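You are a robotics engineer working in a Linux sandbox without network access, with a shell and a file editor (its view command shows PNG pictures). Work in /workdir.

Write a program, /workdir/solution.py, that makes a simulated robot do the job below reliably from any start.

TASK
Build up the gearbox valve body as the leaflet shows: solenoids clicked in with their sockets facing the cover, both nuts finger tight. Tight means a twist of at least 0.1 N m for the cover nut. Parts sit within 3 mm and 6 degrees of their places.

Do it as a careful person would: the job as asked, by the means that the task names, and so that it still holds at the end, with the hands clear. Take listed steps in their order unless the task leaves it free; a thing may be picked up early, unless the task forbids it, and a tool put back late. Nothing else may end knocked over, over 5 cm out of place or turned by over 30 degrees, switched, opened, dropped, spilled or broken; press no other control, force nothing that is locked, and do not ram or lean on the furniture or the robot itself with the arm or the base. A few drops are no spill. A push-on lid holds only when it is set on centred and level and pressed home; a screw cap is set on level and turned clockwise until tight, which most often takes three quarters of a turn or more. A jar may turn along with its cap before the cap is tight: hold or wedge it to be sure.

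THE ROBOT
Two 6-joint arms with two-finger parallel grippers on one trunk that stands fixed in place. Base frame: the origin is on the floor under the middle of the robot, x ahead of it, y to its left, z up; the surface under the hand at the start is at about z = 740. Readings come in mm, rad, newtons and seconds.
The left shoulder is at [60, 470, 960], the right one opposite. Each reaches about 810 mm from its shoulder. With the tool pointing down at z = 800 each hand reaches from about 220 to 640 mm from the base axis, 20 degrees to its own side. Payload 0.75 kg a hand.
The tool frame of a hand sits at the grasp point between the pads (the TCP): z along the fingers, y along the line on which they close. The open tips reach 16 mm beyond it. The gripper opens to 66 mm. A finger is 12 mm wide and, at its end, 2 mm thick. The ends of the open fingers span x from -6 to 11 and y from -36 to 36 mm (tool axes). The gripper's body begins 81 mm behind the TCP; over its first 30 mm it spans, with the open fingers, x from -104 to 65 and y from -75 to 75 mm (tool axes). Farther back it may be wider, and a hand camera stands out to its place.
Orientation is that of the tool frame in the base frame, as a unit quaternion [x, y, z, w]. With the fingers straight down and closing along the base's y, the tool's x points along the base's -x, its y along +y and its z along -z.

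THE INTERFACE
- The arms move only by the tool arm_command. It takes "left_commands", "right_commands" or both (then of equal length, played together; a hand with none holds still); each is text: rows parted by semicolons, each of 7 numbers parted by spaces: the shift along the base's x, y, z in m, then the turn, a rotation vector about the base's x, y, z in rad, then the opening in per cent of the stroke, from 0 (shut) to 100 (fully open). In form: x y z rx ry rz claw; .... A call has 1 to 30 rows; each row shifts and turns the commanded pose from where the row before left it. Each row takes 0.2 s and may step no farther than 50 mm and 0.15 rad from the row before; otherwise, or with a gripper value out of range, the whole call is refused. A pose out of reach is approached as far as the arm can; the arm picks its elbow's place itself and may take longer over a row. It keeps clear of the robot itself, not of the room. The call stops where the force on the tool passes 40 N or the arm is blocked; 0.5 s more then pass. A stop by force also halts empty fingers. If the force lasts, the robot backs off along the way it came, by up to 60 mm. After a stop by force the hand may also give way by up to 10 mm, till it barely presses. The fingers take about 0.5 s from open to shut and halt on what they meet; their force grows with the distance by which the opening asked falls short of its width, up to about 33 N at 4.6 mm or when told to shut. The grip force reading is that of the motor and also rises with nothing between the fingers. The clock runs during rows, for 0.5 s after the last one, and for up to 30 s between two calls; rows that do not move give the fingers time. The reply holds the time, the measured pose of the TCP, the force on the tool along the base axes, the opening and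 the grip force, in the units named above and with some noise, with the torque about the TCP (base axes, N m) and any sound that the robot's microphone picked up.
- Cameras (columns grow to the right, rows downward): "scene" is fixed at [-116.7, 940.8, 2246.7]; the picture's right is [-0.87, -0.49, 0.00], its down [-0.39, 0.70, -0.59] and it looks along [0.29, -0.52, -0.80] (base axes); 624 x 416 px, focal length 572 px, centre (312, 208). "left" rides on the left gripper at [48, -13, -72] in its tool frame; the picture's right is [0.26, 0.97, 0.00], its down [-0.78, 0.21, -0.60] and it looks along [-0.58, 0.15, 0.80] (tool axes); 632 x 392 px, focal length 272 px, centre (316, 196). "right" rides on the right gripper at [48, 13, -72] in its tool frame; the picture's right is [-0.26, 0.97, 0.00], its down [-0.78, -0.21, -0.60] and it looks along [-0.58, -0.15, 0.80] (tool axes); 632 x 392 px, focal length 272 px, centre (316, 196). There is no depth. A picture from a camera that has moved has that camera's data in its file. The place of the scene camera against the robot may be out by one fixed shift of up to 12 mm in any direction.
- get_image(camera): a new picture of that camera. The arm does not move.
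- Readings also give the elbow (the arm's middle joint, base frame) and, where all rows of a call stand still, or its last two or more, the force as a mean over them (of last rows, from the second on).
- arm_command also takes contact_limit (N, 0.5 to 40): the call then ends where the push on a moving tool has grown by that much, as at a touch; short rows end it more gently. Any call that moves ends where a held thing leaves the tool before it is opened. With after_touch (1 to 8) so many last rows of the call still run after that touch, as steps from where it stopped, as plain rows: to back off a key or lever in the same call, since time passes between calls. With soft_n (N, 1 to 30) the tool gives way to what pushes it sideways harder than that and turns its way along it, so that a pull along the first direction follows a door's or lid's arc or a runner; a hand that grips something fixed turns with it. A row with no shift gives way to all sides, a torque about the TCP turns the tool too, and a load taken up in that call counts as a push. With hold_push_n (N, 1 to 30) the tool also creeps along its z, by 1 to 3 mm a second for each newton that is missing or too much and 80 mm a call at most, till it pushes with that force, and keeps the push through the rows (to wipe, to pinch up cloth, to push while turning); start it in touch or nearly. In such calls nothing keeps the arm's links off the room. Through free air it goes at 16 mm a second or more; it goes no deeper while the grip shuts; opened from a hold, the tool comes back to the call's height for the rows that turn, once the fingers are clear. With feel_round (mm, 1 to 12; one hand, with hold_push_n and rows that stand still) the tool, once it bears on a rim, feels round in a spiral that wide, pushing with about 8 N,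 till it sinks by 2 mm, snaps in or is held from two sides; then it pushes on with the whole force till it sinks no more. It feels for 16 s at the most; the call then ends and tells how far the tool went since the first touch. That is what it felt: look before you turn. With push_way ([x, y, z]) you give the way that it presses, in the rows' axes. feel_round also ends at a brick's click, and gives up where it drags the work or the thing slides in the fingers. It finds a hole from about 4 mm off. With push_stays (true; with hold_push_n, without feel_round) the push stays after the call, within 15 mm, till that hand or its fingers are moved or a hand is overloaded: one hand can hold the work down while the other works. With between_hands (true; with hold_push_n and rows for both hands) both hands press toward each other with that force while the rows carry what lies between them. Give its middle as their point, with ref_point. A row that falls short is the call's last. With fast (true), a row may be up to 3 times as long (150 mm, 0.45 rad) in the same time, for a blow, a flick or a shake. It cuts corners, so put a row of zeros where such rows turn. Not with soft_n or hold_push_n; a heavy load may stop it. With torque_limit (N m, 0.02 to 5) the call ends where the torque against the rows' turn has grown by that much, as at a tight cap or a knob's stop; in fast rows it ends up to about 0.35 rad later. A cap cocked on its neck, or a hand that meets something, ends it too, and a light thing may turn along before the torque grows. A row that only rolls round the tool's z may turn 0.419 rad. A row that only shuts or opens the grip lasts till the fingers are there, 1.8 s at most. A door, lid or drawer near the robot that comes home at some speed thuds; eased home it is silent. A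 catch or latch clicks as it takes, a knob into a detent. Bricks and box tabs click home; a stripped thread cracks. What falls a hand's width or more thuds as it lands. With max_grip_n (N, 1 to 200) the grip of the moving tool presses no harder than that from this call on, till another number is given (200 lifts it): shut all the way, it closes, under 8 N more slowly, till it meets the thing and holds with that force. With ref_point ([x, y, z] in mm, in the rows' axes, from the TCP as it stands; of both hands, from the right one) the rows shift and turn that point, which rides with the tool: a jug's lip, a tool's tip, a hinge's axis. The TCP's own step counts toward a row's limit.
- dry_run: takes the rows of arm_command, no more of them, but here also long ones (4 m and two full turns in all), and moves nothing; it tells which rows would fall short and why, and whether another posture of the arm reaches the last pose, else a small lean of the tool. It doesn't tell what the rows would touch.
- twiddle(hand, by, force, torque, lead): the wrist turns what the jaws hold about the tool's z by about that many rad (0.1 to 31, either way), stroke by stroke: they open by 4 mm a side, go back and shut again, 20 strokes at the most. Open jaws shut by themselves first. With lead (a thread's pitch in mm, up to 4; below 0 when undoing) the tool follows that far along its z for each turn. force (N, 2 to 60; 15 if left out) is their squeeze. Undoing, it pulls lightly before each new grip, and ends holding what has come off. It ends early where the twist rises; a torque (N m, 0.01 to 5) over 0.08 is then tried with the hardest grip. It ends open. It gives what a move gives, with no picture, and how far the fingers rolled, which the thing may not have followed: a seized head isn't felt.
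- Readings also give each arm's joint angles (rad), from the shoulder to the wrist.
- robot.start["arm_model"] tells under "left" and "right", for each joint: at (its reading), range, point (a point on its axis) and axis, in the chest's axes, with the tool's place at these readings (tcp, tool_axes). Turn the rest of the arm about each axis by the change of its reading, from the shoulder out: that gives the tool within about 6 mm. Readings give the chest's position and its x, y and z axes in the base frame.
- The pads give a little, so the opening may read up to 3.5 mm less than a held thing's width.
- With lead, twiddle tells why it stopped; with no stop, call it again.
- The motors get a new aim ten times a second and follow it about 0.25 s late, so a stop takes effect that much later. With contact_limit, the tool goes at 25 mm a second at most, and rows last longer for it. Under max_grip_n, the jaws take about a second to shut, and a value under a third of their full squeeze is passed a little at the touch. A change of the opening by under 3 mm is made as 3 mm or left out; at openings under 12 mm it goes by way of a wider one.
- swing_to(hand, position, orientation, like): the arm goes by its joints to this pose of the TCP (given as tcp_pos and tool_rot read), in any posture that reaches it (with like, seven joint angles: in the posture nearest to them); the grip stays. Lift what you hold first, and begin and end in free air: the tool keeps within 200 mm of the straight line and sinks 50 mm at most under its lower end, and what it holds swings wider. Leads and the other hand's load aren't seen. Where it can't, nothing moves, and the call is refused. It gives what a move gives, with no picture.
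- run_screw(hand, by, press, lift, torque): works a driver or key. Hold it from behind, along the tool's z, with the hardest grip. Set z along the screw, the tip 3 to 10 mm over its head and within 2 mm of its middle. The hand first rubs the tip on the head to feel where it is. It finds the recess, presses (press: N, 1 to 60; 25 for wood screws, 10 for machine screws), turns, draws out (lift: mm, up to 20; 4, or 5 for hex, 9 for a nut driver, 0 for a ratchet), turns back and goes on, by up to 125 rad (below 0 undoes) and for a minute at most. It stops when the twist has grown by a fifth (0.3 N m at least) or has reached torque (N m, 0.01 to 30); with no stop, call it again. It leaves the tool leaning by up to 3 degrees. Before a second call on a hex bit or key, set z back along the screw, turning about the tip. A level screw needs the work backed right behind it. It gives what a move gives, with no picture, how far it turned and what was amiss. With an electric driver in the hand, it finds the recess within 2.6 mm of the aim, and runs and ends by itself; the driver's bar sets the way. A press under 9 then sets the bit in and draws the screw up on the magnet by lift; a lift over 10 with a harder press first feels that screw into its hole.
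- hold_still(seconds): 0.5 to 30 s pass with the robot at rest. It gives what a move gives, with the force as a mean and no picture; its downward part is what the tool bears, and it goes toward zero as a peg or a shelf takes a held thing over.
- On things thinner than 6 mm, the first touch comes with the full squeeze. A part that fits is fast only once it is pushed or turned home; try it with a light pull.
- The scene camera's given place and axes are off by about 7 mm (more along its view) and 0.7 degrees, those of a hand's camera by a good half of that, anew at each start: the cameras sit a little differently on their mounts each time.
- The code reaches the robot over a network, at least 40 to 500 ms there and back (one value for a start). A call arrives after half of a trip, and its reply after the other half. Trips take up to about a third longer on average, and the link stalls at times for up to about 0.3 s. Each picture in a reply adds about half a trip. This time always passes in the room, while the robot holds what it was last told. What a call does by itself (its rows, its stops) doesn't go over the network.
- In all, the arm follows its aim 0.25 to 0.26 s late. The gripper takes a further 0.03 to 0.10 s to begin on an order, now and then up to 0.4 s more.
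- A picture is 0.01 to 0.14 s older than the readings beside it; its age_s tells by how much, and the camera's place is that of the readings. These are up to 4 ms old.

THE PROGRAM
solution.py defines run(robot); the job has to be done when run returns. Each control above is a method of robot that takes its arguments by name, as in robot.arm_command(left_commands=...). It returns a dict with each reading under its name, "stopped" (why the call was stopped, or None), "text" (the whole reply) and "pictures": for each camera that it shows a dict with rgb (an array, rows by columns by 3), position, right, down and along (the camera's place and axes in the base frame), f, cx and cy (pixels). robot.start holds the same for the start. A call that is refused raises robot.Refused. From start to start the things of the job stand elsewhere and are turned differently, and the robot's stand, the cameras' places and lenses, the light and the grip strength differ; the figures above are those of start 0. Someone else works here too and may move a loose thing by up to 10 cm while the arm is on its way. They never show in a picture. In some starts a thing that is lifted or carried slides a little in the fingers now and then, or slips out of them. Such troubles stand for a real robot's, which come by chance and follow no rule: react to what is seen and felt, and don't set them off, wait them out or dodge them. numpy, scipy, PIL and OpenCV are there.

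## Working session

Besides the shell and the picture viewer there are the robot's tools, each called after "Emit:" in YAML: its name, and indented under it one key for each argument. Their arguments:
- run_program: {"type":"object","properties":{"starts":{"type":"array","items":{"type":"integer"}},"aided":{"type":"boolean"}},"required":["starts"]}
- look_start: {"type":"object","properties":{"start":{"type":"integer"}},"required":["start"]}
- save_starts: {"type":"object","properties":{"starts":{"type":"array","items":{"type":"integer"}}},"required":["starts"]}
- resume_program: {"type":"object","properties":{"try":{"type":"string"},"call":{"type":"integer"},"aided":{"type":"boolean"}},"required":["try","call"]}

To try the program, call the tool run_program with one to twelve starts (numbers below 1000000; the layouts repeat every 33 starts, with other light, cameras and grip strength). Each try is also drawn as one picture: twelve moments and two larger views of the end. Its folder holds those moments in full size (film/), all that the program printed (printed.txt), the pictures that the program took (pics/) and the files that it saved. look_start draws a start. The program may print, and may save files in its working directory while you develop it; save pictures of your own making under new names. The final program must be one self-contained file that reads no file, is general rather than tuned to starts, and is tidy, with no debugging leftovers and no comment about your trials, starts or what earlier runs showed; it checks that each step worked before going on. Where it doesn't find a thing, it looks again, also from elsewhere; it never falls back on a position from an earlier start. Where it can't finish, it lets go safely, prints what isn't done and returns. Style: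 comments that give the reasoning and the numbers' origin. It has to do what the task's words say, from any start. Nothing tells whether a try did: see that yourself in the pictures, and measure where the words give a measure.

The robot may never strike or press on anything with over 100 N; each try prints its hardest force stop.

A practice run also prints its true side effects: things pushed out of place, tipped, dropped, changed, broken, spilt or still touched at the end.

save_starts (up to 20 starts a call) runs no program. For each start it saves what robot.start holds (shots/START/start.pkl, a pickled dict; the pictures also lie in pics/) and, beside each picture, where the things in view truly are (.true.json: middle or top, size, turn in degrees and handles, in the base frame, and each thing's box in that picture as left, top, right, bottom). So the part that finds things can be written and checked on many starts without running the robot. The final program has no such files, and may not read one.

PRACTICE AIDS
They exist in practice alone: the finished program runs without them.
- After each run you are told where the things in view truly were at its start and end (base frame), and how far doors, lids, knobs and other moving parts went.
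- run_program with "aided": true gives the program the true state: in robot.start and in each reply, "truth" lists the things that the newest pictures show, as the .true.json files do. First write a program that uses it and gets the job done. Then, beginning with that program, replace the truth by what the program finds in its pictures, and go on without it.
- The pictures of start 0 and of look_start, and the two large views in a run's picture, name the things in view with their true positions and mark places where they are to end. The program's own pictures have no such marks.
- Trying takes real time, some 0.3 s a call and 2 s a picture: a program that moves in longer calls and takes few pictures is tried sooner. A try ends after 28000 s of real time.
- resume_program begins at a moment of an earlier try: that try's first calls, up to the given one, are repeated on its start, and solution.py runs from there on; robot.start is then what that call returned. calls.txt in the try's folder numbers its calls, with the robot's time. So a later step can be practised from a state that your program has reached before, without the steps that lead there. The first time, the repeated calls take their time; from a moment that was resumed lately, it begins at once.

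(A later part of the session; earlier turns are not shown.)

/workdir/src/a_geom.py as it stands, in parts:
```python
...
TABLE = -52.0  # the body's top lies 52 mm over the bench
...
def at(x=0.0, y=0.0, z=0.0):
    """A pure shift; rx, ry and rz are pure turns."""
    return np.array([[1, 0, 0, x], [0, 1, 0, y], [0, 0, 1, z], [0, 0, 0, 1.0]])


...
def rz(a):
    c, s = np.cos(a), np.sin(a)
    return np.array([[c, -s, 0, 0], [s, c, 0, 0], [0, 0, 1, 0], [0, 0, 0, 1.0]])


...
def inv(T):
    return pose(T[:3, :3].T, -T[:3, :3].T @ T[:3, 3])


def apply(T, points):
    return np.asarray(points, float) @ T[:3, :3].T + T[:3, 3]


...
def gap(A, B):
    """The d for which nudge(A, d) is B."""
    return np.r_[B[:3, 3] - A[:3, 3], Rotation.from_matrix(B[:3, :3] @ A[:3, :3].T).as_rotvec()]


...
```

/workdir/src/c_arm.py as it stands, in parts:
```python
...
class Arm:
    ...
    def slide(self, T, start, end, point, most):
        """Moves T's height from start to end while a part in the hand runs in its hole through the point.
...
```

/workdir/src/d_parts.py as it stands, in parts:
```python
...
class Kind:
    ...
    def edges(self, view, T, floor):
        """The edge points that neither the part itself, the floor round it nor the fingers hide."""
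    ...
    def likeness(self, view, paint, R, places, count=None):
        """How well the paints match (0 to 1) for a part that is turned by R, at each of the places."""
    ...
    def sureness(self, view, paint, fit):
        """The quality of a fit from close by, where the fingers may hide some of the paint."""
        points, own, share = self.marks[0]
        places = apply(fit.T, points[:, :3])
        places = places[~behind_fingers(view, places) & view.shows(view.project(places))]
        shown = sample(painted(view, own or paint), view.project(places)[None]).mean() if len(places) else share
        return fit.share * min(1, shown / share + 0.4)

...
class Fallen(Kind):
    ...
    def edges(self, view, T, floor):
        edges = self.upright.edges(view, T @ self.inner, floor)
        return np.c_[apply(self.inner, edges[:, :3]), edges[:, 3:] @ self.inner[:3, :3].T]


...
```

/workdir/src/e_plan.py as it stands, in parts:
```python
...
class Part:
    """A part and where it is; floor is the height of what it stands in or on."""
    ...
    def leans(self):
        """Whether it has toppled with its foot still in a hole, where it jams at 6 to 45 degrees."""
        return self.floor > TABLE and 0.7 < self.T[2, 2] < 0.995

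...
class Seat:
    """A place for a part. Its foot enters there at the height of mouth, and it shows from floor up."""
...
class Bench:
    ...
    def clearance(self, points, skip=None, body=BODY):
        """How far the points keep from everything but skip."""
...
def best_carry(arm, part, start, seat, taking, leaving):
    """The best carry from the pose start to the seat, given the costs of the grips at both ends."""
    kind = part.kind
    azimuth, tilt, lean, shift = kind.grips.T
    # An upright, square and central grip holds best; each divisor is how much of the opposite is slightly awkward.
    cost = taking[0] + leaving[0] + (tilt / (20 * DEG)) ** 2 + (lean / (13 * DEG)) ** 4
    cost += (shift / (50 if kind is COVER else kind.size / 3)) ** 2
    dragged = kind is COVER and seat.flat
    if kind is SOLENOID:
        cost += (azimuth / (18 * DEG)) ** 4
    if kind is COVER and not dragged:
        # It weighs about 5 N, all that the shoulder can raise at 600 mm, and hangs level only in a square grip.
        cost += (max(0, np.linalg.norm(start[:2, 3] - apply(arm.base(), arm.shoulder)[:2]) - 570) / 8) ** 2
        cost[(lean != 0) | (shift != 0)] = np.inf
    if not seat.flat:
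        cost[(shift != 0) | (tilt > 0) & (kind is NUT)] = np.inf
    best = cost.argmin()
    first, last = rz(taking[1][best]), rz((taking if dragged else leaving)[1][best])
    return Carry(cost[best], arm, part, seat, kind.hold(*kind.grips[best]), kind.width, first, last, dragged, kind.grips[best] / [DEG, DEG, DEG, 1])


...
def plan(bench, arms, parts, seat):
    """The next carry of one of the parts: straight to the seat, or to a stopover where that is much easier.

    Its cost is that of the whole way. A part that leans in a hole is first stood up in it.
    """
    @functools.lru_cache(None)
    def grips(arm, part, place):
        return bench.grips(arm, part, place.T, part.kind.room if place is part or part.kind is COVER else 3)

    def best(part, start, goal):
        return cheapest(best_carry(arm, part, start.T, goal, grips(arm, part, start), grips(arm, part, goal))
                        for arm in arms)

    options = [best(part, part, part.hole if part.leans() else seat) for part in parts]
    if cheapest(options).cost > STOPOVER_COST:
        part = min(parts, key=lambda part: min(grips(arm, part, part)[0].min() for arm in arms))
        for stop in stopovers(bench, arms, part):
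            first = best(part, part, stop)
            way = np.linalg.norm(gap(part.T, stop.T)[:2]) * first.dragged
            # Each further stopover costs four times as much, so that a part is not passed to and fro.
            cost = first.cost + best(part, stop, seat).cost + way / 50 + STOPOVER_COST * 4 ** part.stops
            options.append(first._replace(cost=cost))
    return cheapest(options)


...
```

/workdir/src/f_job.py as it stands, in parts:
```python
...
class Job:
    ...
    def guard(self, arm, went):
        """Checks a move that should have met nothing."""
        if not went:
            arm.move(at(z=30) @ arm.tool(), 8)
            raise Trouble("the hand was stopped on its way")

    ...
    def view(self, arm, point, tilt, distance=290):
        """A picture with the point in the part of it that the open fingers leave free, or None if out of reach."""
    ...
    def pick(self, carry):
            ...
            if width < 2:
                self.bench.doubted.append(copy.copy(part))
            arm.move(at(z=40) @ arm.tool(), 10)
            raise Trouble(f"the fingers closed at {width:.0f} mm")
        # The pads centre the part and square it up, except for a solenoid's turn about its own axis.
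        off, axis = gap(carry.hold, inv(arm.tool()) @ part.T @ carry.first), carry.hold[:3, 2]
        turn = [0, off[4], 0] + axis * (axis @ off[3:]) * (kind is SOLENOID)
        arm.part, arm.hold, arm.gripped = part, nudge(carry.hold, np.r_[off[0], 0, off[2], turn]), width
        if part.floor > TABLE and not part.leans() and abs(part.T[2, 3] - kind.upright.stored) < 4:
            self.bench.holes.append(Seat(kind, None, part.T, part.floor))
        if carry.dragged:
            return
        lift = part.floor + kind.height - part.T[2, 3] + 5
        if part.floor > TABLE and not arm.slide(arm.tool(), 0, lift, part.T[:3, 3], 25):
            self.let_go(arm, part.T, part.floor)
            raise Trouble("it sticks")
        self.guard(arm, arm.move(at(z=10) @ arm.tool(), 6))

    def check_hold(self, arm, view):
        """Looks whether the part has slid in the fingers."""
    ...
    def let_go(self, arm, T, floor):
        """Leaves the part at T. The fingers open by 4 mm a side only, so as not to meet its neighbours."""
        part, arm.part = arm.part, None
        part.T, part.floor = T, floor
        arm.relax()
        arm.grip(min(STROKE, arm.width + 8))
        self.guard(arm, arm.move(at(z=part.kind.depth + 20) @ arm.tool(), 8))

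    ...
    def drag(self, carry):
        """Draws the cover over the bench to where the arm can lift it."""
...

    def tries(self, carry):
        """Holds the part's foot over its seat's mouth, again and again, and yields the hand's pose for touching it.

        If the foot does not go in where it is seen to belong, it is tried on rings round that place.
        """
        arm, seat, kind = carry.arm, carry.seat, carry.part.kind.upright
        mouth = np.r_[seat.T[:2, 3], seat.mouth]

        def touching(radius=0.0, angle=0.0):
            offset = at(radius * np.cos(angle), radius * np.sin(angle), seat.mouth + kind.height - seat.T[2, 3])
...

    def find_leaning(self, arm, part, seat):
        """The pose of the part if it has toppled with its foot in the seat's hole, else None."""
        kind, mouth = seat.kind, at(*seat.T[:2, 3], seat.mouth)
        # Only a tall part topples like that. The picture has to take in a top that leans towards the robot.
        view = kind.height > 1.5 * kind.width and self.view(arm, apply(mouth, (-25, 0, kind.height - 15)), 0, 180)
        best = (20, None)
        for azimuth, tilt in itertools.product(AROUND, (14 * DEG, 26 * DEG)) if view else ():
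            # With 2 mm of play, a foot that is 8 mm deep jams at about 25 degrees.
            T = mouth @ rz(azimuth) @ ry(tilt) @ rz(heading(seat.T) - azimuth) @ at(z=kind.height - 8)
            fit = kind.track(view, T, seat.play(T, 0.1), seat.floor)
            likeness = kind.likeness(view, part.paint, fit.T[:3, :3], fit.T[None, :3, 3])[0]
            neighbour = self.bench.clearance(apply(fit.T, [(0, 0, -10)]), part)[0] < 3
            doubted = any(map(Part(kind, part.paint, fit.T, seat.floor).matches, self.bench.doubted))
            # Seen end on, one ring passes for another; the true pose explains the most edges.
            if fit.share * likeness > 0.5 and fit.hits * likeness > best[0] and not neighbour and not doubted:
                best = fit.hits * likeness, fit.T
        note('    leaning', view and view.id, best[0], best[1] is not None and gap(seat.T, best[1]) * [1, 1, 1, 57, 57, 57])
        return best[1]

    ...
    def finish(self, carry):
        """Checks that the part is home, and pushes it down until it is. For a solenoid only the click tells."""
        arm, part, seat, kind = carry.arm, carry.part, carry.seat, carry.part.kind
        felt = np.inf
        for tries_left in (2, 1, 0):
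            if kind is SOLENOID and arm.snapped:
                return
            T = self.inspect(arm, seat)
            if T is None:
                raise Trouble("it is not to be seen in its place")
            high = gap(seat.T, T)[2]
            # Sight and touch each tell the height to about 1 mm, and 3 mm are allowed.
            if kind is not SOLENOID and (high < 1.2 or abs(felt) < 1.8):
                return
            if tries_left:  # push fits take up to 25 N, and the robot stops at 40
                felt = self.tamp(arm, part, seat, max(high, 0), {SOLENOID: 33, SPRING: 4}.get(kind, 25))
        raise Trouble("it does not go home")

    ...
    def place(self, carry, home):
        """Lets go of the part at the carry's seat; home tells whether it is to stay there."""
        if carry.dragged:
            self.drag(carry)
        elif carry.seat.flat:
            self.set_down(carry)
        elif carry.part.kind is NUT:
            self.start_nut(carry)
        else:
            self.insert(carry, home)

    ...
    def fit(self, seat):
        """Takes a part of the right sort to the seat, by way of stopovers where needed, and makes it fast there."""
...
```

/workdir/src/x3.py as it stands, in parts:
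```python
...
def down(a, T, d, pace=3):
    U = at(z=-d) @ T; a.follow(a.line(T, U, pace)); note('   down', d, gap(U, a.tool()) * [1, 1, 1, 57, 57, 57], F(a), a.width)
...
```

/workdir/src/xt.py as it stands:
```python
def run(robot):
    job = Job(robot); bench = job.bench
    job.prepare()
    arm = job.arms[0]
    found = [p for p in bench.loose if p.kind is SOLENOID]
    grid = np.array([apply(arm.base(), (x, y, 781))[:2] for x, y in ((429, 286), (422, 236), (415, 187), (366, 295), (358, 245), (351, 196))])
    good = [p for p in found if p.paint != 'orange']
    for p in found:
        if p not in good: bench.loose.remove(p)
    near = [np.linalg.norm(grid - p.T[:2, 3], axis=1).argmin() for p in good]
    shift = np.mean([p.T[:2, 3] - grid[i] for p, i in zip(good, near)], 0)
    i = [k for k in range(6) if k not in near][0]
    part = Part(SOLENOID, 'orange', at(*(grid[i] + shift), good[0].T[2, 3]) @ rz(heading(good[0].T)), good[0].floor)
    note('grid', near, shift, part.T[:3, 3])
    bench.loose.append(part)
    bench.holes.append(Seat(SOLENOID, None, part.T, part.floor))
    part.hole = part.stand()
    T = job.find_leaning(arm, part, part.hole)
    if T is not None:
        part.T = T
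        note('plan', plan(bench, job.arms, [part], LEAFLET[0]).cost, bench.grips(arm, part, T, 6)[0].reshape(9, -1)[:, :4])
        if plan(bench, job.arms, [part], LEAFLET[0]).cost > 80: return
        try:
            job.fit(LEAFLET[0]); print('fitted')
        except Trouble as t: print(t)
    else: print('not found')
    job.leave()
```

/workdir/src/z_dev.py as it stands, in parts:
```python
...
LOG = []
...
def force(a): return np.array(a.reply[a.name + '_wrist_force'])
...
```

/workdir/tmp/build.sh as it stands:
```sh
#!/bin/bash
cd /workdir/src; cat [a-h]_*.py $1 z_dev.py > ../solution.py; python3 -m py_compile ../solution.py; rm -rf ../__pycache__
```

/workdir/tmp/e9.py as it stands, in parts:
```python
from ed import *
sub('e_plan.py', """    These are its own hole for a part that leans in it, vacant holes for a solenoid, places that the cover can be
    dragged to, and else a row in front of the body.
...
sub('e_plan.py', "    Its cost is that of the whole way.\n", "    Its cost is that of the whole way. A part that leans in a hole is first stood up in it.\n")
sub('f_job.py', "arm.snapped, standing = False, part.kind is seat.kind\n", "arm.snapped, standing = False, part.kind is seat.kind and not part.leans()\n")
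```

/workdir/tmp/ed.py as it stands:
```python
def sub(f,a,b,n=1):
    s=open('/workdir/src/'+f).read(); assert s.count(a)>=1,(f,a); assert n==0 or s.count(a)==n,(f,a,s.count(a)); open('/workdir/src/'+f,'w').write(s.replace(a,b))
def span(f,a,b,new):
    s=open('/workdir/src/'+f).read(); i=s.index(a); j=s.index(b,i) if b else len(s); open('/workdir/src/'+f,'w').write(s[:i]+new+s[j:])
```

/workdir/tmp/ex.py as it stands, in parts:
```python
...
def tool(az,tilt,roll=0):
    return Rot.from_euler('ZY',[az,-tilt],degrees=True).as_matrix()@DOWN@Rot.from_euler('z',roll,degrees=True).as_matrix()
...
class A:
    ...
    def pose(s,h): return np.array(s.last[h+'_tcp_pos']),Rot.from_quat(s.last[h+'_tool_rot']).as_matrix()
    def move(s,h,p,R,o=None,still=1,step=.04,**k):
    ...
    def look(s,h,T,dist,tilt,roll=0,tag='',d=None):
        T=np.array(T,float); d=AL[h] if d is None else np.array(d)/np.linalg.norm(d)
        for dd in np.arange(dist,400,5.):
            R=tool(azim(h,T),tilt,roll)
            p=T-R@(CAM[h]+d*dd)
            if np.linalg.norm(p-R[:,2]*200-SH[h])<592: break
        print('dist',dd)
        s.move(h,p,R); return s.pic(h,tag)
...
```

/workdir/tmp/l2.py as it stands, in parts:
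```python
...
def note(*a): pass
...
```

View /workdir/tmp/a.png

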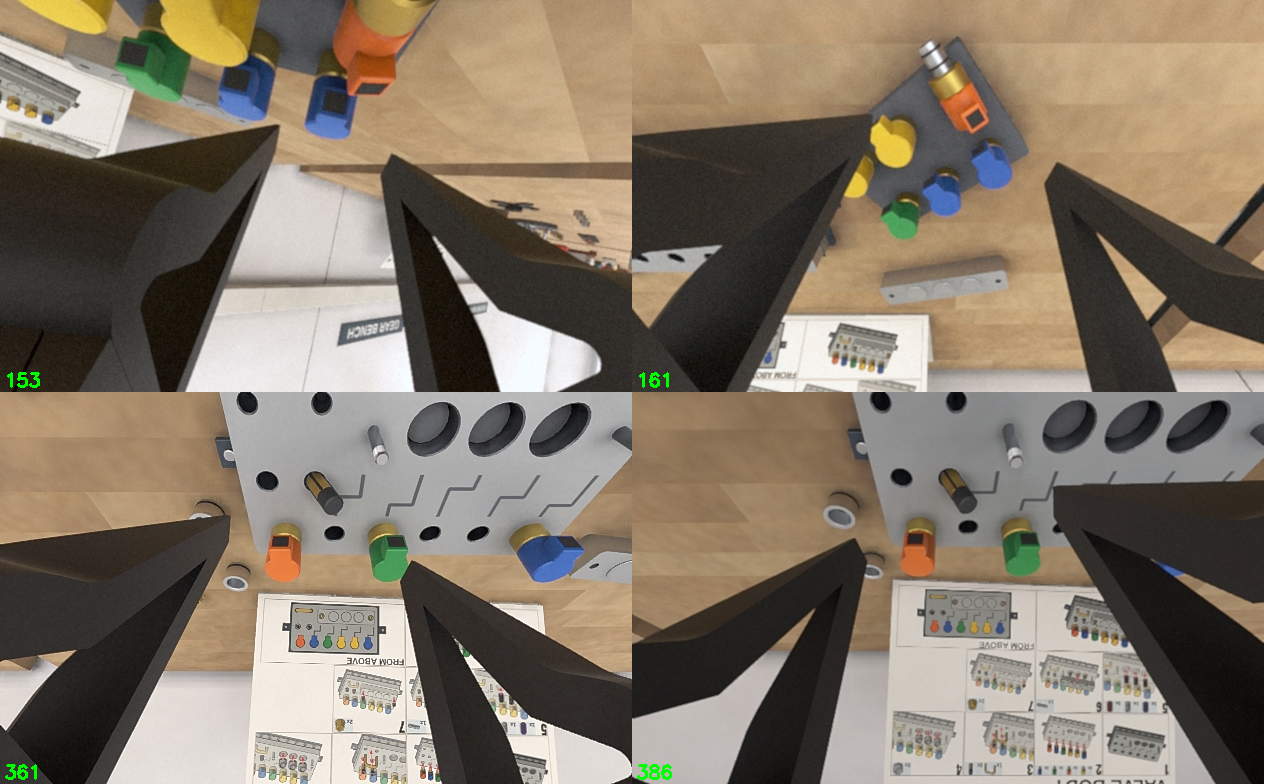

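```bash
cd /workdir/tmp; cat > e10.py <<'EOF'
from ed import *
sub('e_plan.py', """    options = [best(part, part, part.hole if part.leans() else seat) for part in parts]
""", """    for part in filter(Part.leans, parts):
        return best(part, part, part.hole)
    options = [best(part, part, seat) for part in parts]
""")
sub('f_job.py', """        if part.floor > TABLE and not part.leans() and abs(part.T[2, 3] - kind.upright.stored) < 4:
            self.bench.holes.append(Seat(kind, None, part.T, part.floor))
        if carry.dragged:
            return
""", """        if carry.dragged or part.leans():
            return
        if part.floor > TABLE and abs(part.T[2, 3] - kind.upright.stored) < 4:
            self.bench.holes.append(Seat(kind, None, part.T, part.floor))
""")
sub('f_job.py', """    def tries(self, carry):
""", """    def straighten(self, carry):
        \"\"\"Turns a leaning part upright about the mouth of its hole, so that the foot stays in, and slides it down.\"\"\"
        arm, part, seat = carry.arm, carry.part, carry.seat
        self.check_hold(arm, arm.look())
        T = arm.tool() @ arm.hold
        length = (T[2, 3] - seat.mouth) / T[2, 2]
        mouth = apply(T, (0, 0, -length))  # a loose holder may have shifted
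        home = pose(seat.T[:3, :3], np.r_[mouth[:2], seat.T[2, 3]])
        T, high = home @ carry.first @ inv(arm.hold), max(0, seat.mouth + length - seat.T[2, 3] - 2)
        self.guard(arm, arm.move(at(z=high) @ T, 5))
        went = arm.slide(T, high, 0, mouth, 10)
        note('    straightened', went, high, mouth[:2] - seat.T[:2, 3], gap(T, arm.tool()) * [1, 1, 1, 57, 57, 57], force(arm))
        self.let_go(arm, at(*gap(T, arm.tool())[:3]) @ home, seat.floor)

    def tries(self, carry):
""")
sub('f_job.py', """            self.drag(carry)
        elif""", """            self.drag(carry)
        elif carry.part.leans():
            self.straighten(carry)
        elif""")
sub('f_job.py', """                if T is None:
                    T = self.find_leaning(arm, part, place)
""", """                if T is None or np.linalg.norm(gap(place.T, T)[:2]) > 3:
                    T = self.find_leaning(arm, part, place, T)
""")
sub('f_job.py', """    def find_leaning(self, arm, part, seat):
        \"\"\"The pose of the part if it has toppled with its foot in the seat's hole, else None.\"\"\"
""", """    def find_leaning(self, arm, part, seat, default):
        \"\"\"The pose of the part if it has toppled with its foot in the seat's hole, else the default.\"\"\"
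""")
sub('f_job.py', "best = (20, None)\n", "best = (25, default)\n        LOG.append(('leaning', view and view.id, kind.name, part.paint, seat.T, seat.mouth, seat.floor))\n")
span('f_job.py', "            likeness = kind.likeness(view, part.paint, fit.T[:3, :3], fit.T[None, :3, 3])[0]\n", "        note('    leaning'", '''            neighbour = self.bench.clearance(apply(fit.T, [(0, 0, -10)]), part)[0] < 3
            doubted = any(map(Part(kind, part.paint, fit.T, seat.floor).matches, filter(Part.leans, self.bench.doubted)))
            # Seen end on, one ring passes for another; the true pose explains the most edges.
            if kind.sureness(view, part.paint, fit) > 0.58 and fit.hits > best[0] and not neighbour and not doubted:
                best = fit.hits, fit.T
''')
sub('e_plan.py', "rz((taking if dragged else leaving)[1][best])", "rz((taking if dragged or part.leans() else leaving)[1][best])")
sub('f_job.py', "home @ carry.first @ inv(arm.hold)", "home @ carry.last @ inv(arm.hold)")
sub('xt.py', "job.find_leaning(arm, part, part.hole)", "job.find_leaning(arm, part, part.hole, None)")
EOF
python3 e10.py; cd ..; tmp/build.sh xu.py; rm -f runs/04[0-4]_*/log.pkl
```

```text
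(no output)
```

Emit:
run_program:
  starts: [1,3,4,5,6,7]

```text
start 1: the program ran to its end; ended at 590 s after 325 calls; force stops 0; side effects: none; picture: runs/045_start1/film.png
truly, at the start (base frame, mm): accumulator piston middle [514.0, -132.0, 752.0], turned -68.0 degrees; coil spring middle [385.0, -164.0, 762.0], turned -61.0 degrees; accumulator piston middle [620.0, -99.0, 752.0], turned -56.0 degrees; coil spring middle [410.0, -208.0, 762.0], turned -61.0 degrees; accumulator piston middle [571.0, -254.0, 752.0], turned -73.0 degrees; coil spring middle [360.0, -120.0, 762.0], turned -61.0 degrees; oil screen middle [309.0, -132.0, 766.0], turned -61.0 degrees; oil screen middle [329.0, -167.0, 766.0], turned -61.0 degrees; feed pipe middle [362.0, -225.0, 772.0], turned -61.0 degrees; accumulator cover middle [636.0, 365.0, 755.0], turned -77.0 degrees; shift solenoid middle [412.0, 407.0, 781.0], turned -53.0 degrees; shift solenoid middle [442.0, 367.0, 781.0], turned -53.0 degrees; shift solenoid middle [472.0, 327.0, 781.0], turned -53.0 degrees; shift solenoid middle [361.0, 369.0, 781.0], turned -53.0 degrees; shift solenoid middle [391.0, 329.0, 781.0], turned -53.0 degrees; shift solenoid middle [421.0, 289.0, 781.0], turned -53.0 degrees
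truly, at the end (base frame, mm): accumulator piston middle [514.0, -132.0, 752.0], turned -68.0 degrees; coil spring middle [383.0, -163.0, 762.0], turned -60.0 degrees; accumulator piston middle [620.0, -99.0, 752.0], turned -56.0 degrees; coil spring middle [408.0, -207.0, 762.0], turned -60.0 degrees; accumulator piston middle [571.0, -254.0, 752.0], turned -73.0 degrees; coil spring middle [358.0, -120.0, 762.0], turned -60.0 degrees; oil screen middle [493.0, 0.0, 788.0], turned -37.0 degrees; oil screen middle [493.0, -35.0, 788.0], turned -29.0 degrees; feed pipe middle [361.0, -225.0, 772.0], turned -60.0 degrees; accumulator cover middle [636.0, 365.0, 755.0], turned -77.0 degrees; shift solenoid middle [537.0, 185.0, 803.0], turned -90.0 degrees; shift solenoid middle [442.0, 367.0, 781.0], turned -53.0 degrees; shift solenoid middle [537.0, 59.0, 803.0], turned -90.0 degrees; shift solenoid middle [537.0, -25.0, 803.0], turned -91.0 degrees; shift solenoid middle [391.0, 329.0, 781.0], turned -53.0 degrees; shift solenoid middle [420.0, 289.0, 781.0], turned -53.0 degrees
solenoid orange ok
solenoid green ok
solenoid blue ok
screen black ok
screen black ok

start 3: the program ran to its end; ended at 501 s after 320 calls; force stops 0; side effects: none; picture: runs/045_start3/film.png
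truly, at the start (base frame, mm): accumulator piston middle [646.0, -98.0, 752.0], turned -65.0 degrees; coil spring middle [396.0, -149.0, 762.0], turned -68.0 degrees; accumulator piston middle [556.0, -108.0, 752.0], turned -91.0 degrees; coil spring middle [415.0, -196.0, 762.0], turned -68.0 degrees; accumulator piston middle [501.0, -317.0, 752.0], turned -82.0 degrees; coil spring middle [377.0, -103.0, 762.0], turned -68.0 degrees; oil screen middle [325.0, -108.0, 766.0], turned -68.0 degrees; oil screen middle [340.0, -145.0, 766.0], turned -68.0 degrees; feed pipe middle [365.0, -207.0, 772.0], turned -68.0 degrees; accumulator cover middle [617.0, 391.0, 755.0], turned -97.0 degrees; shift solenoid middle [525.0, 393.0, 781.0], turned -127.0 degrees; shift solenoid middle [494.0, 354.0, 781.0], turned -127.0 degrees; shift solenoid middle [464.0, 314.0, 781.0], turned -127.0 degrees; shift solenoid middle [474.0, 432.0, 781.0], turned -127.0 degrees; shift solenoid middle [443.0, 393.0, 781.0], turned -127.0 degrees; shift solenoid middle [413.0, 353.0, 781.0], turned -127.0 degrees
truly, at the end (base frame, mm): accumulator piston middle [646.0, -98.0, 752.0], turned -65.0 degrees; coil spring middle [396.0, -149.0, 762.0], turned -68.0 degrees; accumulator piston middle [556.0, -108.0, 752.0], turned -91.0 degrees; coil spring middle [415.0, -195.0, 762.0], turned -68.0 degrees; accumulator piston middle [501.0, -317.0, 752.0], turned -82.0 degrees; coil spring middle [377.0, -103.0, 762.0], turned -68.0 degrees; oil screen middle [493.0, 0.0, 788.0], turned -63.0 degrees; oil screen middle [493.0, -35.0, 788.0], turned -123.0 degrees; feed pipe middle [365.0, -207.0, 772.0], turned -68.0 degrees; accumulator cover middle [617.0, 391.0, 755.0], turned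 -97.0 degrees; shift solenoid middle [523.0, 394.0, 781.0], turned -127.0 degrees; shift solenoid middle [537.0, 185.0, 803.0], turned -90.0 degrees; shift solenoid middle [537.0, 58.0, 803.0], turned -81.0 degrees; shift solenoid middle [537.0, -25.0, 803.0], turned -90.0 degrees; shift solenoid middle [442.0, 393.0, 781.0], turned -127.0 degrees; shift solenoid middle [412.0, 353.0, 781.0], turned -127.0 degrees
solenoid orange ok
solenoid green ok
solenoid blue ok
screen black ok
screen black ok

start 4: the program ran to its end; ended at 1763 s after 981 calls; force stops 0; side effects: none; picture: runs/045_start4/film.png
truly, at the start (base frame, mm): accumulator piston middle [568.0, -94.0, 752.0], turned -61.0 degrees; coil spring middle [405.0, -158.0, 762.0], turned -113.0 degrees; accumulator piston middle [511.0, -208.0, 752.0], turned -98.0 degrees; coil spring middle [385.0, -204.0, 762.0], turned -113.0 degrees; accumulator piston middle [634.0, -309.0, 752.0], turned -73.0 degrees; coil spring middle [424.0, -112.0, 762.0], turned -113.0 degrees; oil screen middle [384.0, -78.0, 766.0], turned -113.0 degrees; oil screen middle [368.0, -115.0, 766.0], turned -113.0 degrees; feed pipe middle [342.0, -177.0, 772.0], turned -113.0 degrees; accumulator cover middle [647.0, 368.0, 755.0], turned -69.0 degrees; shift solenoid middle [473.0, 425.0, 781.0], turned -90.0 degrees; shift solenoid middle [473.0, 375.0, 781.0], turned -90.0 degrees; shift solenoid middle [473.0, 325.0, 781.0], turned -90.0 degrees; shift solenoid middle [409.0, 424.0, 781.0], turned -90.0 degrees; shift solenoid middle [409.0, 374.0, 781.0], turned -90.0 degrees; shift solenoid middle [409.0, 324.0, 781.0], turned -90.0 degrees
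truly, at the end (base frame, mm): coil spring middle [404.0, -157.0, 762.0], turned -112.0 degrees; accumulator piston middle [511.0, -208.0, 752.0], turned -98.0 degrees; coil spring middle [385.0, -203.0, 762.0], turned -112.0 degrees; accumulator piston middle [634.0, -309.0, 752.0], turned -73.0 degrees; coil spring middle [423.0, -111.0, 762.0], turned -112.0 degrees; oil screen middle [493.0, 0.0, 788.0], turned -105.0 degrees; oil screen middle [327.0, 158.0, 760.0], turned -130.0 degrees; feed pipe middle [342.0, -177.0, 772.0], turned -112.0 degrees; accumulator cover middle [647.0, 368.0, 755.0], turned -69.0 degrees; shift solenoid middle [468.0, 428.0, 781.0], turned -90.0 degrees; shift solenoid middle [537.0, 185.0, 803.0], turned -90.0 degrees; shift solenoid middle [537.0, 59.0, 803.0], turned -88.0 degrees; shift solenoid middle [537.0, -25.0, 803.0], turned -90.0 degrees; shift solenoid middle [406.0, 375.0, 781.0], turned -88.0 degrees; shift solenoid middle [408.0, 325.0, 781.0], turned -88.0 degrees; cover nut middle [506.0, -125.0, 746.0], turned -92.0 degrees
solenoid orange ok
solenoid green ok
solenoid blue ok
screen black ok
screen black none was found within reach

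start 5: the program ran to its end; ended at 487 s after 330 calls; force stops 0; side effects: none; picture: runs/045_start5/film.png
truly, at the start (base frame, mm): accumulator piston middle [518.0, -137.0, 752.0], turned -94.0 degrees; coil spring middle [430.0, -189.0, 762.0], turned -101.0 degrees; accumulator piston middle [571.0, -236.0, 752.0], turned -72.0 degrees; coil spring middle [421.0, -238.0, 762.0], turned -101.0 degrees; accumulator piston middle [641.0, -291.0, 752.0], turned -84.0 degrees; coil spring middle [439.0, -140.0, 762.0], turned -101.0 degrees; oil screen middle [393.0, -116.0, 766.0], turned -101.0 degrees; oil screen middle [385.0, -155.0, 766.0], turned -101.0 degrees; feed pipe middle [373.0, -221.0, 772.0], turned -101.0 degrees; accumulator cover middle [582.0, 398.0, 755.0], turned -87.0 degrees; shift solenoid middle [472.0, 372.0, 781.0], turned -83.0 degrees; shift solenoid middle [479.0, 322.0, 781.0], turned -83.0 degrees; shift solenoid middle [485.0, 273.0, 781.0], turned -83.0 degrees; shift solenoid middle [409.0, 364.0, 781.0], turned -83.0 degrees; shift solenoid middle [415.0, 314.0, 781.0], turned -83.0 degrees; shift solenoid middle [422.0, 265.0, 781.0], turned -83.0 degrees
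truly, at the end (base frame, mm): accumulator piston middle [518.0, -137.0, 752.0], turned -94.0 degrees; coil spring middle [429.0, -189.0, 762.0], turned -100.0 degrees; accumulator piston middle [571.0, -236.0, 752.0], turned -72.0 degrees; coil spring middle [420.0, -238.0, 762.0], turned -100.0 degrees; accumulator piston middle [641.0, -291.0, 752.0], turned -84.0 degrees; coil spring middle [438.0, -140.0, 762.0], turned -100.0 degrees; oil screen middle [493.0, 0.0, 788.0], turned -65.0 degrees; oil screen middle [493.0, -35.0, 788.0], turned -142.0 degrees; feed pipe middle [373.0, -221.0, 772.0], turned -100.0 degrees; accumulator cover middle [582.0, 398.0, 755.0], turned -87.0 degrees; shift solenoid middle [468.0, 375.0, 781.0], turned -92.0 degrees; shift solenoid middle [537.0, 185.0, 803.0], turned -90.0 degrees; shift solenoid middle [537.0, 59.0, 803.0], turned -90.0 degrees; shift solenoid middle [537.0, -25.0, 803.0], turned -89.0 degrees; shift solenoid middle [420.0, 265.0, 781.0], turned -81.0 degrees; cover nut middle [675.0, -185.0, 746.0], turned -128.0 degrees
solenoid orange ok
solenoid green ok
solenoid blue ok
screen black ok
screen black ok

start 6: the program ran to its end; ended at 1802 s after 990 calls; force stops 0; side effects: none; picture: runs/045_start6/film.png
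truly, at the start (base frame, mm): accumulator piston middle [560.0, -111.0, 752.0], turned -118.0 degrees; coil spring middle [387.0, -187.0, 762.0], turned -86.0 degrees; accumulator piston middle [634.0, -118.0, 752.0], turned -125.0 degrees; coil spring middle [391.0, -236.0, 762.0], turned -86.0 degrees; accumulator piston middle [523.0, -323.0, 752.0], turned -88.0 degrees; coil spring middle [383.0, -137.0, 762.0], turned -86.0 degrees; oil screen middle [332.0, -125.0, 766.0], turned -86.0 degrees; oil screen middle [335.0, -165.0, 766.0], turned -86.0 degrees; feed pipe middle [340.0, -232.0, 772.0], turned -86.0 degrees; accumulator cover middle [548.0, 426.0, 755.0], turned -100.0 degrees; shift solenoid middle [397.0, 416.0, 781.0], turned -83.0 degrees; shift solenoid middle [403.0, 366.0, 781.0], turned -83.0 degrees; shift solenoid middle [410.0, 317.0, 781.0], turned -83.0 degrees; shift solenoid middle [334.0, 408.0, 781.0], turned -83.0 degrees; shift solenoid middle [340.0, 358.0, 781.0], turned -83.0 degrees; shift solenoid middle [346.0, 309.0, 781.0], turned -83.0 degrees
truly, at the end (base frame, mm): accumulator piston middle [560.0, -111.0, 752.0], turned -118.0 degrees; coil spring middle [387.0, -186.0, 762.0], turned -86.0 degrees; accumulator piston middle [634.0, -118.0, 752.0], turned -125.0 degrees; coil spring middle [390.0, -236.0, 762.0], turned -86.0 degrees; accumulator piston middle [523.0, -323.0, 752.0], turned -88.0 degrees; coil spring middle [383.0, -136.0, 762.0], turned -86.0 degrees; oil screen middle [481.0, -2.0, 801.0], turned -84.0 degrees; oil screen middle [505.0, 4.0, 805.0], turned -71.0 degrees; feed pipe middle [340.0, -231.0, 772.0], turned -86.0 degrees; accumulator cover middle [548.0, 426.0, 755.0], turned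 -100.0 degrees; shift solenoid middle [537.0, 185.0, 803.0], turned -90.0 degrees; shift solenoid middle [402.0, 365.0, 781.0], turned -83.0 degrees; shift solenoid middle [537.0, 59.0, 803.0], turned -91.0 degrees; shift solenoid middle [537.0, -25.0, 803.0], turned -89.0 degrees; shift solenoid middle [339.0, 358.0, 781.0], turned -83.0 degrees; shift solenoid middle [345.0, 308.0, 781.0], turned -83.0 degrees
solenoid orange ok
solenoid green ok
solenoid blue ok
screen black ok
screen black none was found within reach

start 7: the program ran to its end; ended at 626 s after 426 calls; force stops 0; side effects: none; picture: runs/045_start7/film.png
truly, at the start (base frame, mm): accumulator piston middle [514.0, -257.0, 752.0], turned -97.0 degrees; coil spring middle [402.0, -297.0, 762.0], turned -65.0 degrees; accumulator piston middle [572.0, -229.0, 752.0], turned -76.0 degrees; coil spring middle [422.0, -343.0, 762.0], turned -65.0 degrees; accumulator piston middle [701.0, -271.0, 752.0], turned -69.0 degrees; coil spring middle [381.0, -252.0, 762.0], turned -65.0 degrees; oil screen middle [329.0, -259.0, 766.0], turned -65.0 degrees; oil screen middle [346.0, -296.0, 766.0], turned -65.0 degrees; feed pipe middle [374.0, -356.0, 772.0], turned -65.0 degrees; accumulator cover middle [669.0, 131.0, 755.0], turned -80.0 degrees; shift solenoid middle [474.0, 302.0, 781.0], turned -119.0 degrees; shift solenoid middle [449.0, 258.0, 781.0], turned -119.0 degrees; shift solenoid middle [425.0, 215.0, 781.0], turned -119.0 degrees; shift solenoid middle [418.0, 333.0, 781.0], turned -119.0 degrees; shift solenoid middle [393.0, 289.0, 781.0], turned -119.0 degrees; shift solenoid middle [369.0, 246.0, 781.0], turned -119.0 degrees
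truly, at the end (base frame, mm): accumulator piston middle [514.0, -257.0, 752.0], turned -97.0 degrees; coil spring middle [400.0, -298.0, 762.0], turned -65.0 degrees; accumulator piston middle [572.0, -229.0, 752.0], turned -76.0 degrees; coil spring middle [422.0, -343.0, 762.0], turned -65.0 degrees; accumulator piston middle [701.0, -271.0, 752.0], turned -69.0 degrees; coil spring middle [379.0, -253.0, 762.0], turned -65.0 degrees; oil screen middle [493.0, -100.0, 788.0], turned -52.0 degrees; oil screen middle [493.0, -135.0, 788.0], turned -100.0 degrees; feed pipe middle [373.0, -357.0, 772.0], turned -65.0 degrees; accumulator cover middle [669.0, 131.0, 755.0], turned -80.0 degrees; shift solenoid middle [472.0, 303.0, 781.0], turned -119.0 degrees; shift solenoid middle [537.0, 85.0, 803.0], turned -91.0 degrees; shift solenoid middle [537.0, -41.0, 803.0], turned -90.0 degrees; shift solenoid middle [537.0, -125.0, 803.0], turned -90.0 degrees; shift solenoid middle [392.0, 289.0, 781.0], turned -119.0 degrees; shift solenoid middle [368.0, 245.0, 781.0], turned -119.0 degrees
solenoid orange ok
solenoid green ok
solenoid blue ok
screen black ok
screen black ok
```

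```bash
cd /workdir; cp tmp/solution_037.py solution.py; cd runs; for s in 1 3 4 5 6 7; do echo "=== $s"; grep -E "^(FUMBLE|FAILED)|leaning.*\[|straightened|  tamp" 045_start$s/notes.txt | cut -c1-125 | head -18; done
```

```text
=== 1
FUMBLE solenoid out 257.48 [14.42 -3.2   0.  ] [ 2.8  3.  -1.8]
    leaning 80 70 [ -2.33 -11.72  13.6   11.46  -1.86  -1.3 ]
    straightened True 10.91 [-0.56 -1.6 ] [ 1.3   0.62  2.29 -0.11 -0.31 -0.11] [ 0.9  0.9 13.5]
FUMBLE solenoid out 311.04 [13.88 12.08  0.  ] [-2.5  1.2 -0.9]
    leaning 137 98 [  8.26 -12.38  14.81  12.47   9.69   1.26]
    straightened True 13.8 [-1.02 -0.73] [-0.66  0.64  1.74 -0.06  0.09  0.05] [-1.   0.4  7. ]
FUMBLE solenoid in 250.4 [13.24 -4.72  0.  ] [-7.   4.8 -1.2]
    leaning 198 86 [ -8.53 -17.88  16.03  17.82  -6.06  -1.18]
    straightened True 16.06 [-1.96  1.  ] [ 1.1  -0.04  1.39 -0.41 -0.48 -0.  ] [ 2.  -2.3  8.5]
  tamp 1.84 33 0.06 5.0
FUMBLE screen out 53.65 [-18.05  13.28   0.  ] [ 3.4 -7.  -4. ]
    leaning 241 51 [  4.91  11.6    2.66 -21.19  11.26   1.3 ]
    straightened True 5.96 [-1.3  -2.47] [-0.05 -0.28  0.92  0.23  0.1  -0.16] [ 0.5 -0.5  3.4]
FUMBLE screen in 279.86 [19.3   3.36  0.  ] [ 7.   4.7 -2.5]
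    leaning 307 59 [  2.37 -18.88  12.37  34.82   3.49   2.65]
    straightened True 18.78 [0.07 2.65] [-0.46 -2.19  0.65  0.02 -0.08 -0.15] [-3.3 -4.4  2. ]
=== 3
FUMBLE solenoid out 303.12 [15.3   9.98 -0.  ] [-13.1   3.   10.9]
FUMBLE solenoid in 197.14 [  4.49 -14.56  -0.  ] [ 14.3 -11.9  -6.6]
  tamp 2.04 33 1.05 20.0
FUMBLE solenoid in 113.49 [-14.69  -6.38   0.  ] [ 7.4 -4.8 -3.5]
    leaning 200 85 [ -8.2   16.99  16.4  -17.12  -6.     2.05]
    straightened False 22.75 [-3.02 -0.58] [ 0.51 -0.29  6.47 -0.22 -0.3  -0.05] [-6.   4.4 20.7]
FUMBLE screen in 93.09 [-17.4   -0.94   0.  ] [ 5.8 -5.3 -3. ]
    leaning 244 55 [  0.5    9.51  17.11 -18.66   2.59   5.58]
    straightened True 17.44 [-2.56 -1.56] [ 1.15  0.08  0.71 -0.27 -0.07  0.14] [-2.5  5.   5.3]
FUMBLE screen out 114.94 [-19.57  -9.1    0.  ] [-2.6 -4.3  1.3]
    leaning 280 46 [ -5.79  13.16   3.45 -24.98  -9.24  -0.04]
    straightened True 5.25 [ 0.12 -1.04] [ 0.08 -0.64  1.11 -0.04  0.01  0.12] [-1.2  0.7  5.2]
=== 4
FUMBLE solenoid out 310.13 [12.89 10.87 -0.  ] [-2.1 -0.2 -1.8]
    leaning 78 97 [  8.74 -12.85  14.5   12.79   9.89  -0.1 ]
    straightened True 12.5 [-0.27  0.11] [-0.03 -0.35  0.97 -0.02 -0.02  0.17] [ 0.1 -1.3  6.4]
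FUMBLE solenoid in 120.35 [-20.43 -11.96  -0.  ] [ 16.5 -15.4  -7.6]
    leaning 168 82 [ -8.85  11.72  15.3  -11.75  -7.05  -3.64]
    straightened True 14.3 [-1.61 -0.03] [-0.3  -0.23  1.44  0.02  0.03 -0.01] [-1.5  1.7  2.7]
  tamp 0.7 33 1.62 25.0
FUMBLE solenoid out 229.54 [ 15.54 -13.25   0.  ] [ 6.1  0.  -2.4]
    leaning 214 52 [-11.07  -9.77  11.48   9.93 -10.56   4.12]
    straightened True 9.06 [-3.71  1.78] [ 0.03  1.05 -1.03  0.12  0.28  0.13] [ 0.3 -0.2  2.5]
FUMBLE screen out 184.82 [  1.38 -16.39  -0.  ] [ 2.6 -4.5 -3.6]
FUMBLE screen in 223.97 [ 14.97 -15.52   0.  ] [ 4.   3.7 -3.1]
    leaning 324 44 [-10.68 -11.76  10.91  24.79 -18.3   -0.36]
FAILED none was found within reach
=== 5
FUMBLE solenoid in 44.15 [-16.28  16.77  -0.  ] [-12.6   4.3   2.8]
FUMBLE solenoid in 129.34 [-14.14 -11.58  -0.  ] [ 15.2 -15.4  -7.1]
    leaning 139 83 [-10.97  11.53  15.47 -11.24  -8.28  -0.07]
    straightened True 14.86 [-0.91 -0.64] [-0.39  0.29  1.07  0.17 -0.08 -0.07] [-2.5  3.   2.3]
  tamp 1.07 33 1.56 25.0
FUMBLE solenoid out 236.52 [13.28 -8.78  0.  ] [ 2.5  1.2 -2. ]
    leaning 183 53 [-9.89 -7.94 12.17  7.65 -8.33  4.79]
    straightened False 15.04 [-0.7   1.42] [ 2.46  2.1   9.18 -0.03 -0.86  0.18] [-10.    3.1  28.1]
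FUMBLE screen out 53.98 [-13.41   9.75   0.  ] [-3.  -2.   1.6]
    leaning 244 44 [  5.4    8.63   1.3  -12.43  10.75   7.59]
    straightened True 2.45 [-0.38  0.2 ] [-0.86  0.6   2.25  0.27  0.06 -0.07] [ 4.6  3.7 -2.4]
FUMBLE screen in 166.9 [ -3.7 -15.9   0. ] [ 7.   7.9 -2.3]
    leaning 312 33 [-11.45   6.36  11.49 -15.29 -18.59   7.72]
    straightened True 18.08 [ 0.26 -1.37] [-0.99  0.34  0.73 -0.04 -0.16 -0.02] [ 0.  -0.2  7.6]
=== 6
FUMBLE solenoid out 107.17 [-14.32  -4.42  -0.  ] [ 3.7 -1.9 -2.7]
    leaning 79 71 [ -6.07  14.71  12.65 -14.17  -4.46   2.1 ]
    straightened True 10.3 [-0.45 -0.4 ] [-0.11  0.03  0.01  0.2   0.13  0.09] [ 0.  -0.8  0.9]
FUMBLE solenoid out 187.46 [  2.22 -16.97   0.  ] [ 3.3 -0.6 -2.6]
    leaning 176 40 [-17.33  -2.46  13.78   2.73 -17.21  -0.04]
    straightened True 9.62 [-3.71  0.94] [ 0.54 -0.23  1.21  0.13 -0.11 -0.32] [ 0.6 -0.3  1.2]
FUMBLE solenoid out 159.72 [ -5.34 -14.46   0.  ] [ 6.  -0.5 -3.8]
    leaning 238 39 [-13.89   4.81  11.63  -5.08 -12.78   1.05]
    straightened True 10.57 [ 4.3  -2.23] [-0.86 -0.14  0.04  0.15 -0.04 -0.03] [0.2 0.8 1.3]
FUMBLE screen in 95.9 [-16.66  -1.72  -0.  ] [ 5.3 -4.  -3. ]
    leaning 305 47 [ -1.93  11.31  14.79 -18.57  -5.8   -7.45]
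    straightened False 16.76 [-0.22 -0.43] [-8.33  0.18 15.93 -1.43 -0.56 -0.46] [ 2.9 -4.5 18.7]
FAILED none was found within reach
=== 7
FUMBLE solenoid out 346.66 [ 3.8  16.03  0.  ] [-3.   0.2 -0.6]
    leaning 81 101 [13.5  -2.67 13.22  2.95 15.61  1.  ]
    straightened True 11.89 [-2.74 -0.76] [-1.11 -0.09  0.43  0.05  0.38  0.09] [-0.3  0.1  3. ]
FUMBLE solenoid out 334.59 [ 8.81 18.55  0.  ] [-9.2  5.4  2.8]
    leaning 176 106 [13.59 -7.1  12.37  6.95 13.97  1.14]
    straightened True 11.17 [-0.05  1.11] [-0.68 -0.37  0.19 -0.03  0.08  0.17] [0.6 0.1 3.6]
FUMBLE solenoid out 19.73 [-5.68 15.83  0.  ] [-5.9  1.  -1.2]
    leaning 270 105 [14.54  4.99 13.5  -4.44 15.55  0.03]
    straightened True 12.17 [-1.9  -0.28] [-0.16 -0.29  0.52  0.19 -0.23 -0.01] [-0.6  0.7  5.2]
FUMBLE screen in 191.64 [  3.51 -17.06   0.  ] [ 5.3  4.9 -1.4]
    leaning 352 27 [-11.08  -1.67  16.93   5.76 -19.47  -5.63]
    straightened True 16.09 [ 0.08 -0.14] [-0.26 -0.16 -0.51  0.08  0.15 -0.19] [0.1 0.6 2. ]
FUMBLE screen out 76.67 [-16.63   3.94   0.  ] [-1.7 -1.9  0.8]
    leaning 379 29 [ -9.15   0.1   10.77  -2.19 -13.85   8.48]
```

```bash
cd /workdir/runs; echo "== 3"; sed -n '/^solenoid green/,/^solenoid blue/p' 045_start3/notes.txt | sed -n '/FUMBLE/,$p' | cut -c1-125 | head -30; for s in 4 6; do echo "== $s"; grep -E "^(FUMBLE|ASTRAY|screen|FAILED)|leaning|  pick |width|misfit|straightened|set down" 045_start$s/notes.txt | cut -c1-115 | sed -n '/^screen/,$p' | head -42; done
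```

```text
== 3
FUMBLE solenoid in 197.14 [  4.49 -14.56  -0.  ] [ 14.3 -11.9  -6.6]
ASTRAY fumbled
    body 76 0.82 [-0.39 -0.05 -0.45 -0.08 -0.16  0.03]
    misfit 136 76 0.76 [0.76 0.75 0.69] [-0.49 -0.03  2.04 -0.42  0.25  8.43] 0.45
solenoid green left  [ 49.9 -21. ] [-15.  20.   0.   0.] 3.73 0.0 0.0 call 136 resume 
    body 75 1.0 [-0.33 -0.01 -0.42 -0.07 -0.16  0.02]
    misfit 137 75 0.75 [0.75] [-0.43 -0.06  2.04 -0.34  0.27  8.32] 0.44
  tamp 2.04 33 1.05 20.0
    press 6.6 [ 0.   -1.2   0.74 -0.11 -0.06 -0.16] [-1.2  0.   9.2] 8.4
    press 13.2 [ 0.24 -1.13  0.28 -0.2  -0.01 -0.35] [ 1.7 -2.2 15.8] 8.4
  #142 t=244.7 arm_command None ['heard: snap']
    press 19.8 [-0.55 -0.65 -0.96 -0.08  0.31 -0.11] [ 1.6 -1.3 19.2] 8.4
solenoid blue left  [ 49.9 105. ] [0. 0. 0. 0.] 0.1 0.0 0.0 call 145  
== 4
screen black left  [  0.8 -80. ] [ 0. 25.  0.  0.] 1.57 -60.0 -45.0 call 251  
  pick 253 40 0.89 0.89 [ 0.73 -0.71 -1.05 -0.   -0.04  0.03]
    width 12.4 [-0.6  -0.06 -0.55 -0.11  0.27 -0.03]
FUMBLE screen out 184.82 [  1.38 -16.39  -0.  ] [ 2.6 -4.5 -3.6]
ASTRAY fumbled
    misfit 268 5 0.21 [0.   0.12 0.06] [-0.36 -0.12 -9.62  0.12  0.16 -0.49] 1.56
    leaning 270 25 False
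    misfit 272 39 0.91 [0.91 0.88 0.88] [-0.35  0.04 -1.69 -0.23 -0.24 -0.16] 0.7
screen black left  [  0.8 -80. ] [ 0. 25.  0.  0.] 1.62 -45.0 -45.0 call 272  
  pick 274 42 0.93 0.93 [-0.07  0.12  0.55 -0.01 -0.01 -0.14]
    width 12.7 [-0.6   0.6  -0.24  0.04 -0.09 -0.22]
    misfit 301 35 0.9 [0.9] [ 0.46  0.67 -0.76 -0.1  -0.05 -0.15] 0.57
screen black right  [   0.8 -115. ] [ 0. 15.  0.  0.] 0.96 15.0 45.0 call 301  
  pick 304 40 0.89 0.89 [-1.08 -0.23  0.01 -0.01 -0.   -0.06]
    width 12.4 [0.29 0.68 0.31 0.15 0.02 0.03]
FUMBLE screen in 223.97 [ 14.97 -15.52   0.  ] [ 4.   3.7 -3.1]
ASTRAY fumbled
    misfit 322 7 0.27 [0.27 0.24 0.11] [-0.26 -0.24 -7.75 -0.13 -0.1  -0.02] 1.13
    leaning 324 44 [-10.68 -11.76  10.91  24.79 -18.3   -0.36]
screen black right  [   0.8 -115. ] [ 0. 15.  0.  0.] 1.95 -60.0 -60.0 call 324  
  pick 326 49 0.86 0.86 [-1.65  2.38  5.26 -2.12  0.78 -6.08]
    width 12.4 [-0.07  0.47  1.05  0.18 -0.02 -0.23]
ASTRAY it slipped out of the fingers
    misfit 334 11 0.5 [0.16 0.2  0.09] [  0.03   1.07 -14.75   0.83  -0.35   5.13] 1.51
    leaning 336 25 False
    misfit 338 10 0.45 [0.18 0.15 0.11] [ -0.31   0.47 -12.75   0.14   0.09   0.  ] 1.11
    leaning 340 25 False
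screen black right stop [-161.53  -37.99] [45.   30.   10.   89.95  0.    1.  ] 18.2 0.0 0.0 call 348  turnover
  pick 350 51 0.8 0.8 [ 2.84  0.31 -1.68 -0.02 -0.    0.75]
    width 38.9 [ 0.33 -0.7  -0.02 -0.03 -0.24  0.24]
    set down [ 1.76 -1.59 -1.58 -0.04 -0.26  0.05]
screen black right stop [-165.     73.11] [ 40.   270.   -40.     9.96   0.     1.  ] 7.35 0.0 0.0 call 370  turnov
  pick 373 49 0.7 0.7 [ 2.35 -2.24 -0.34 -0.01 -0.01  0.61]
  pick 373 49 0.7 0.67 [ 2.38 -2.3  -0.28 -0.02 -0.01  0.6 ]
  pick 373 49 0.7 0.63 [ 2.38 -2.31 -0.27 -0.02 -0.01  0.6 ]
    width 12.4 [-0.87 -0.11 -0.68  0.1   0.04  0.41]
    set down [ 0.02  2.74  0.91  0.44 -0.09  0.07]
FAILED none was found within reach
== 6
screen black left  [  0.8 -80. ] [ 0. 25.  0.  0.] 1.9 -60.0 -45.0 call 278  
  pick 280 35 0.8 0.8 [ 0.97  1.47 -1.05 -0.03 -0.01 -0.14]
    width 12.5 [ 0.7  -0.3  -1.16  0.11 -0.22 -0.18]
FUMBLE screen in 95.9 [-16.66  -1.72  -0.  ] [ 5.3 -4.  -3. ]
ASTRAY fumbled
    misfit 303 7 0.29 [0.25 0.24 0.13] [ -0.25   0.4  -10.41  -0.02  -0.09  -0.04] 0.99
    leaning 305 47 [ -1.93  11.31  14.79 -18.57  -5.8   -7.45]
screen black left  [  0.8 -80. ] [ 0. 20.  0.  0.] 1.84 15.0 15.0 call 305  
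  pick 307 42 0.79 0.79 [-0.96 -1.11  1.88  0.32  0.4   0.01]
    width 12.5 [ 0.29 -0.01  0.46  0.3  -0.07 -0.  ]
    straightened False 16.76 [-0.22 -0.43] [-8.33  0.18 15.93 -1.43 -0.56 -0.46] [ 2.9 -4.5 18.7]
    misfit 320 19 0.68 [0.39] [ 0.08 -0.62 -3.8  -0.17  0.13 -0.08] 0.88
ASTRAY it is not to be seen in its place
    misfit 322 20 0.71 [0.38 0.4  0.11] [-0.1  -0.5  -3.9  -0.27 -0.28 -0.42] 1.12
    leaning 324 25 False
    misfit 326 24 0.56 [0.19 0.15 0.27] [-2.14 -3.55 -3.13  1.61  0.85 -1.8 ] 1.65
    leaning 328 25 False
screen black right  [  0.8 -80. ] [ 0. 25.  0.  0.] 6.46 -15.0 15.0 call 336  
  pick 339 39 0.87 0.87 [ 0.47  1.93 -0.36  0.01 -0.01  0.02]
    width 12.5 [-0.05  0.    0.38  0.04 -0.28  0.45]
    misfit 375 18 0.38 [0.38] [-0.04  1.16  5.22  0.03 -0.02  0.2 ] 0.37
ASTRAY it is not to be seen in its place
    misfit 377 21 0.54 [0.54 0.54 0.19] [-0.32  1.29 -0.42  0.13 -0.04  0.01] 0.72
screen black right  [  0.8 -80. ] [ 0. 25.  0.  0.] 6.46 -15.0 15.0 call 377 resume 
    misfit 378 21 0.54 [0.54] [-0.33  1.19 -0.58  0.04 -0.   -0.  ] 0.72
screen black left stop [-165.    113.03] [ 45.   270.   -40.     4.98   0.     1.  ] 2.91 0.0 0.0 call 378  turnove
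  pick 381 12 0.17 0.0 [  2.53   0.21   1.66   0.    -0.01 -10.1 ]
  pick 381 26 0.37 0.15 [  9.7    0.5   -0.22   0.     0.03 -13.23]
  pick 381 26 0.37 0.08 [  8.75   0.26   0.8   -0.    -0.02 -12.17]
ASTRAY it is no longer where it was
FAILED none was found within reach
```

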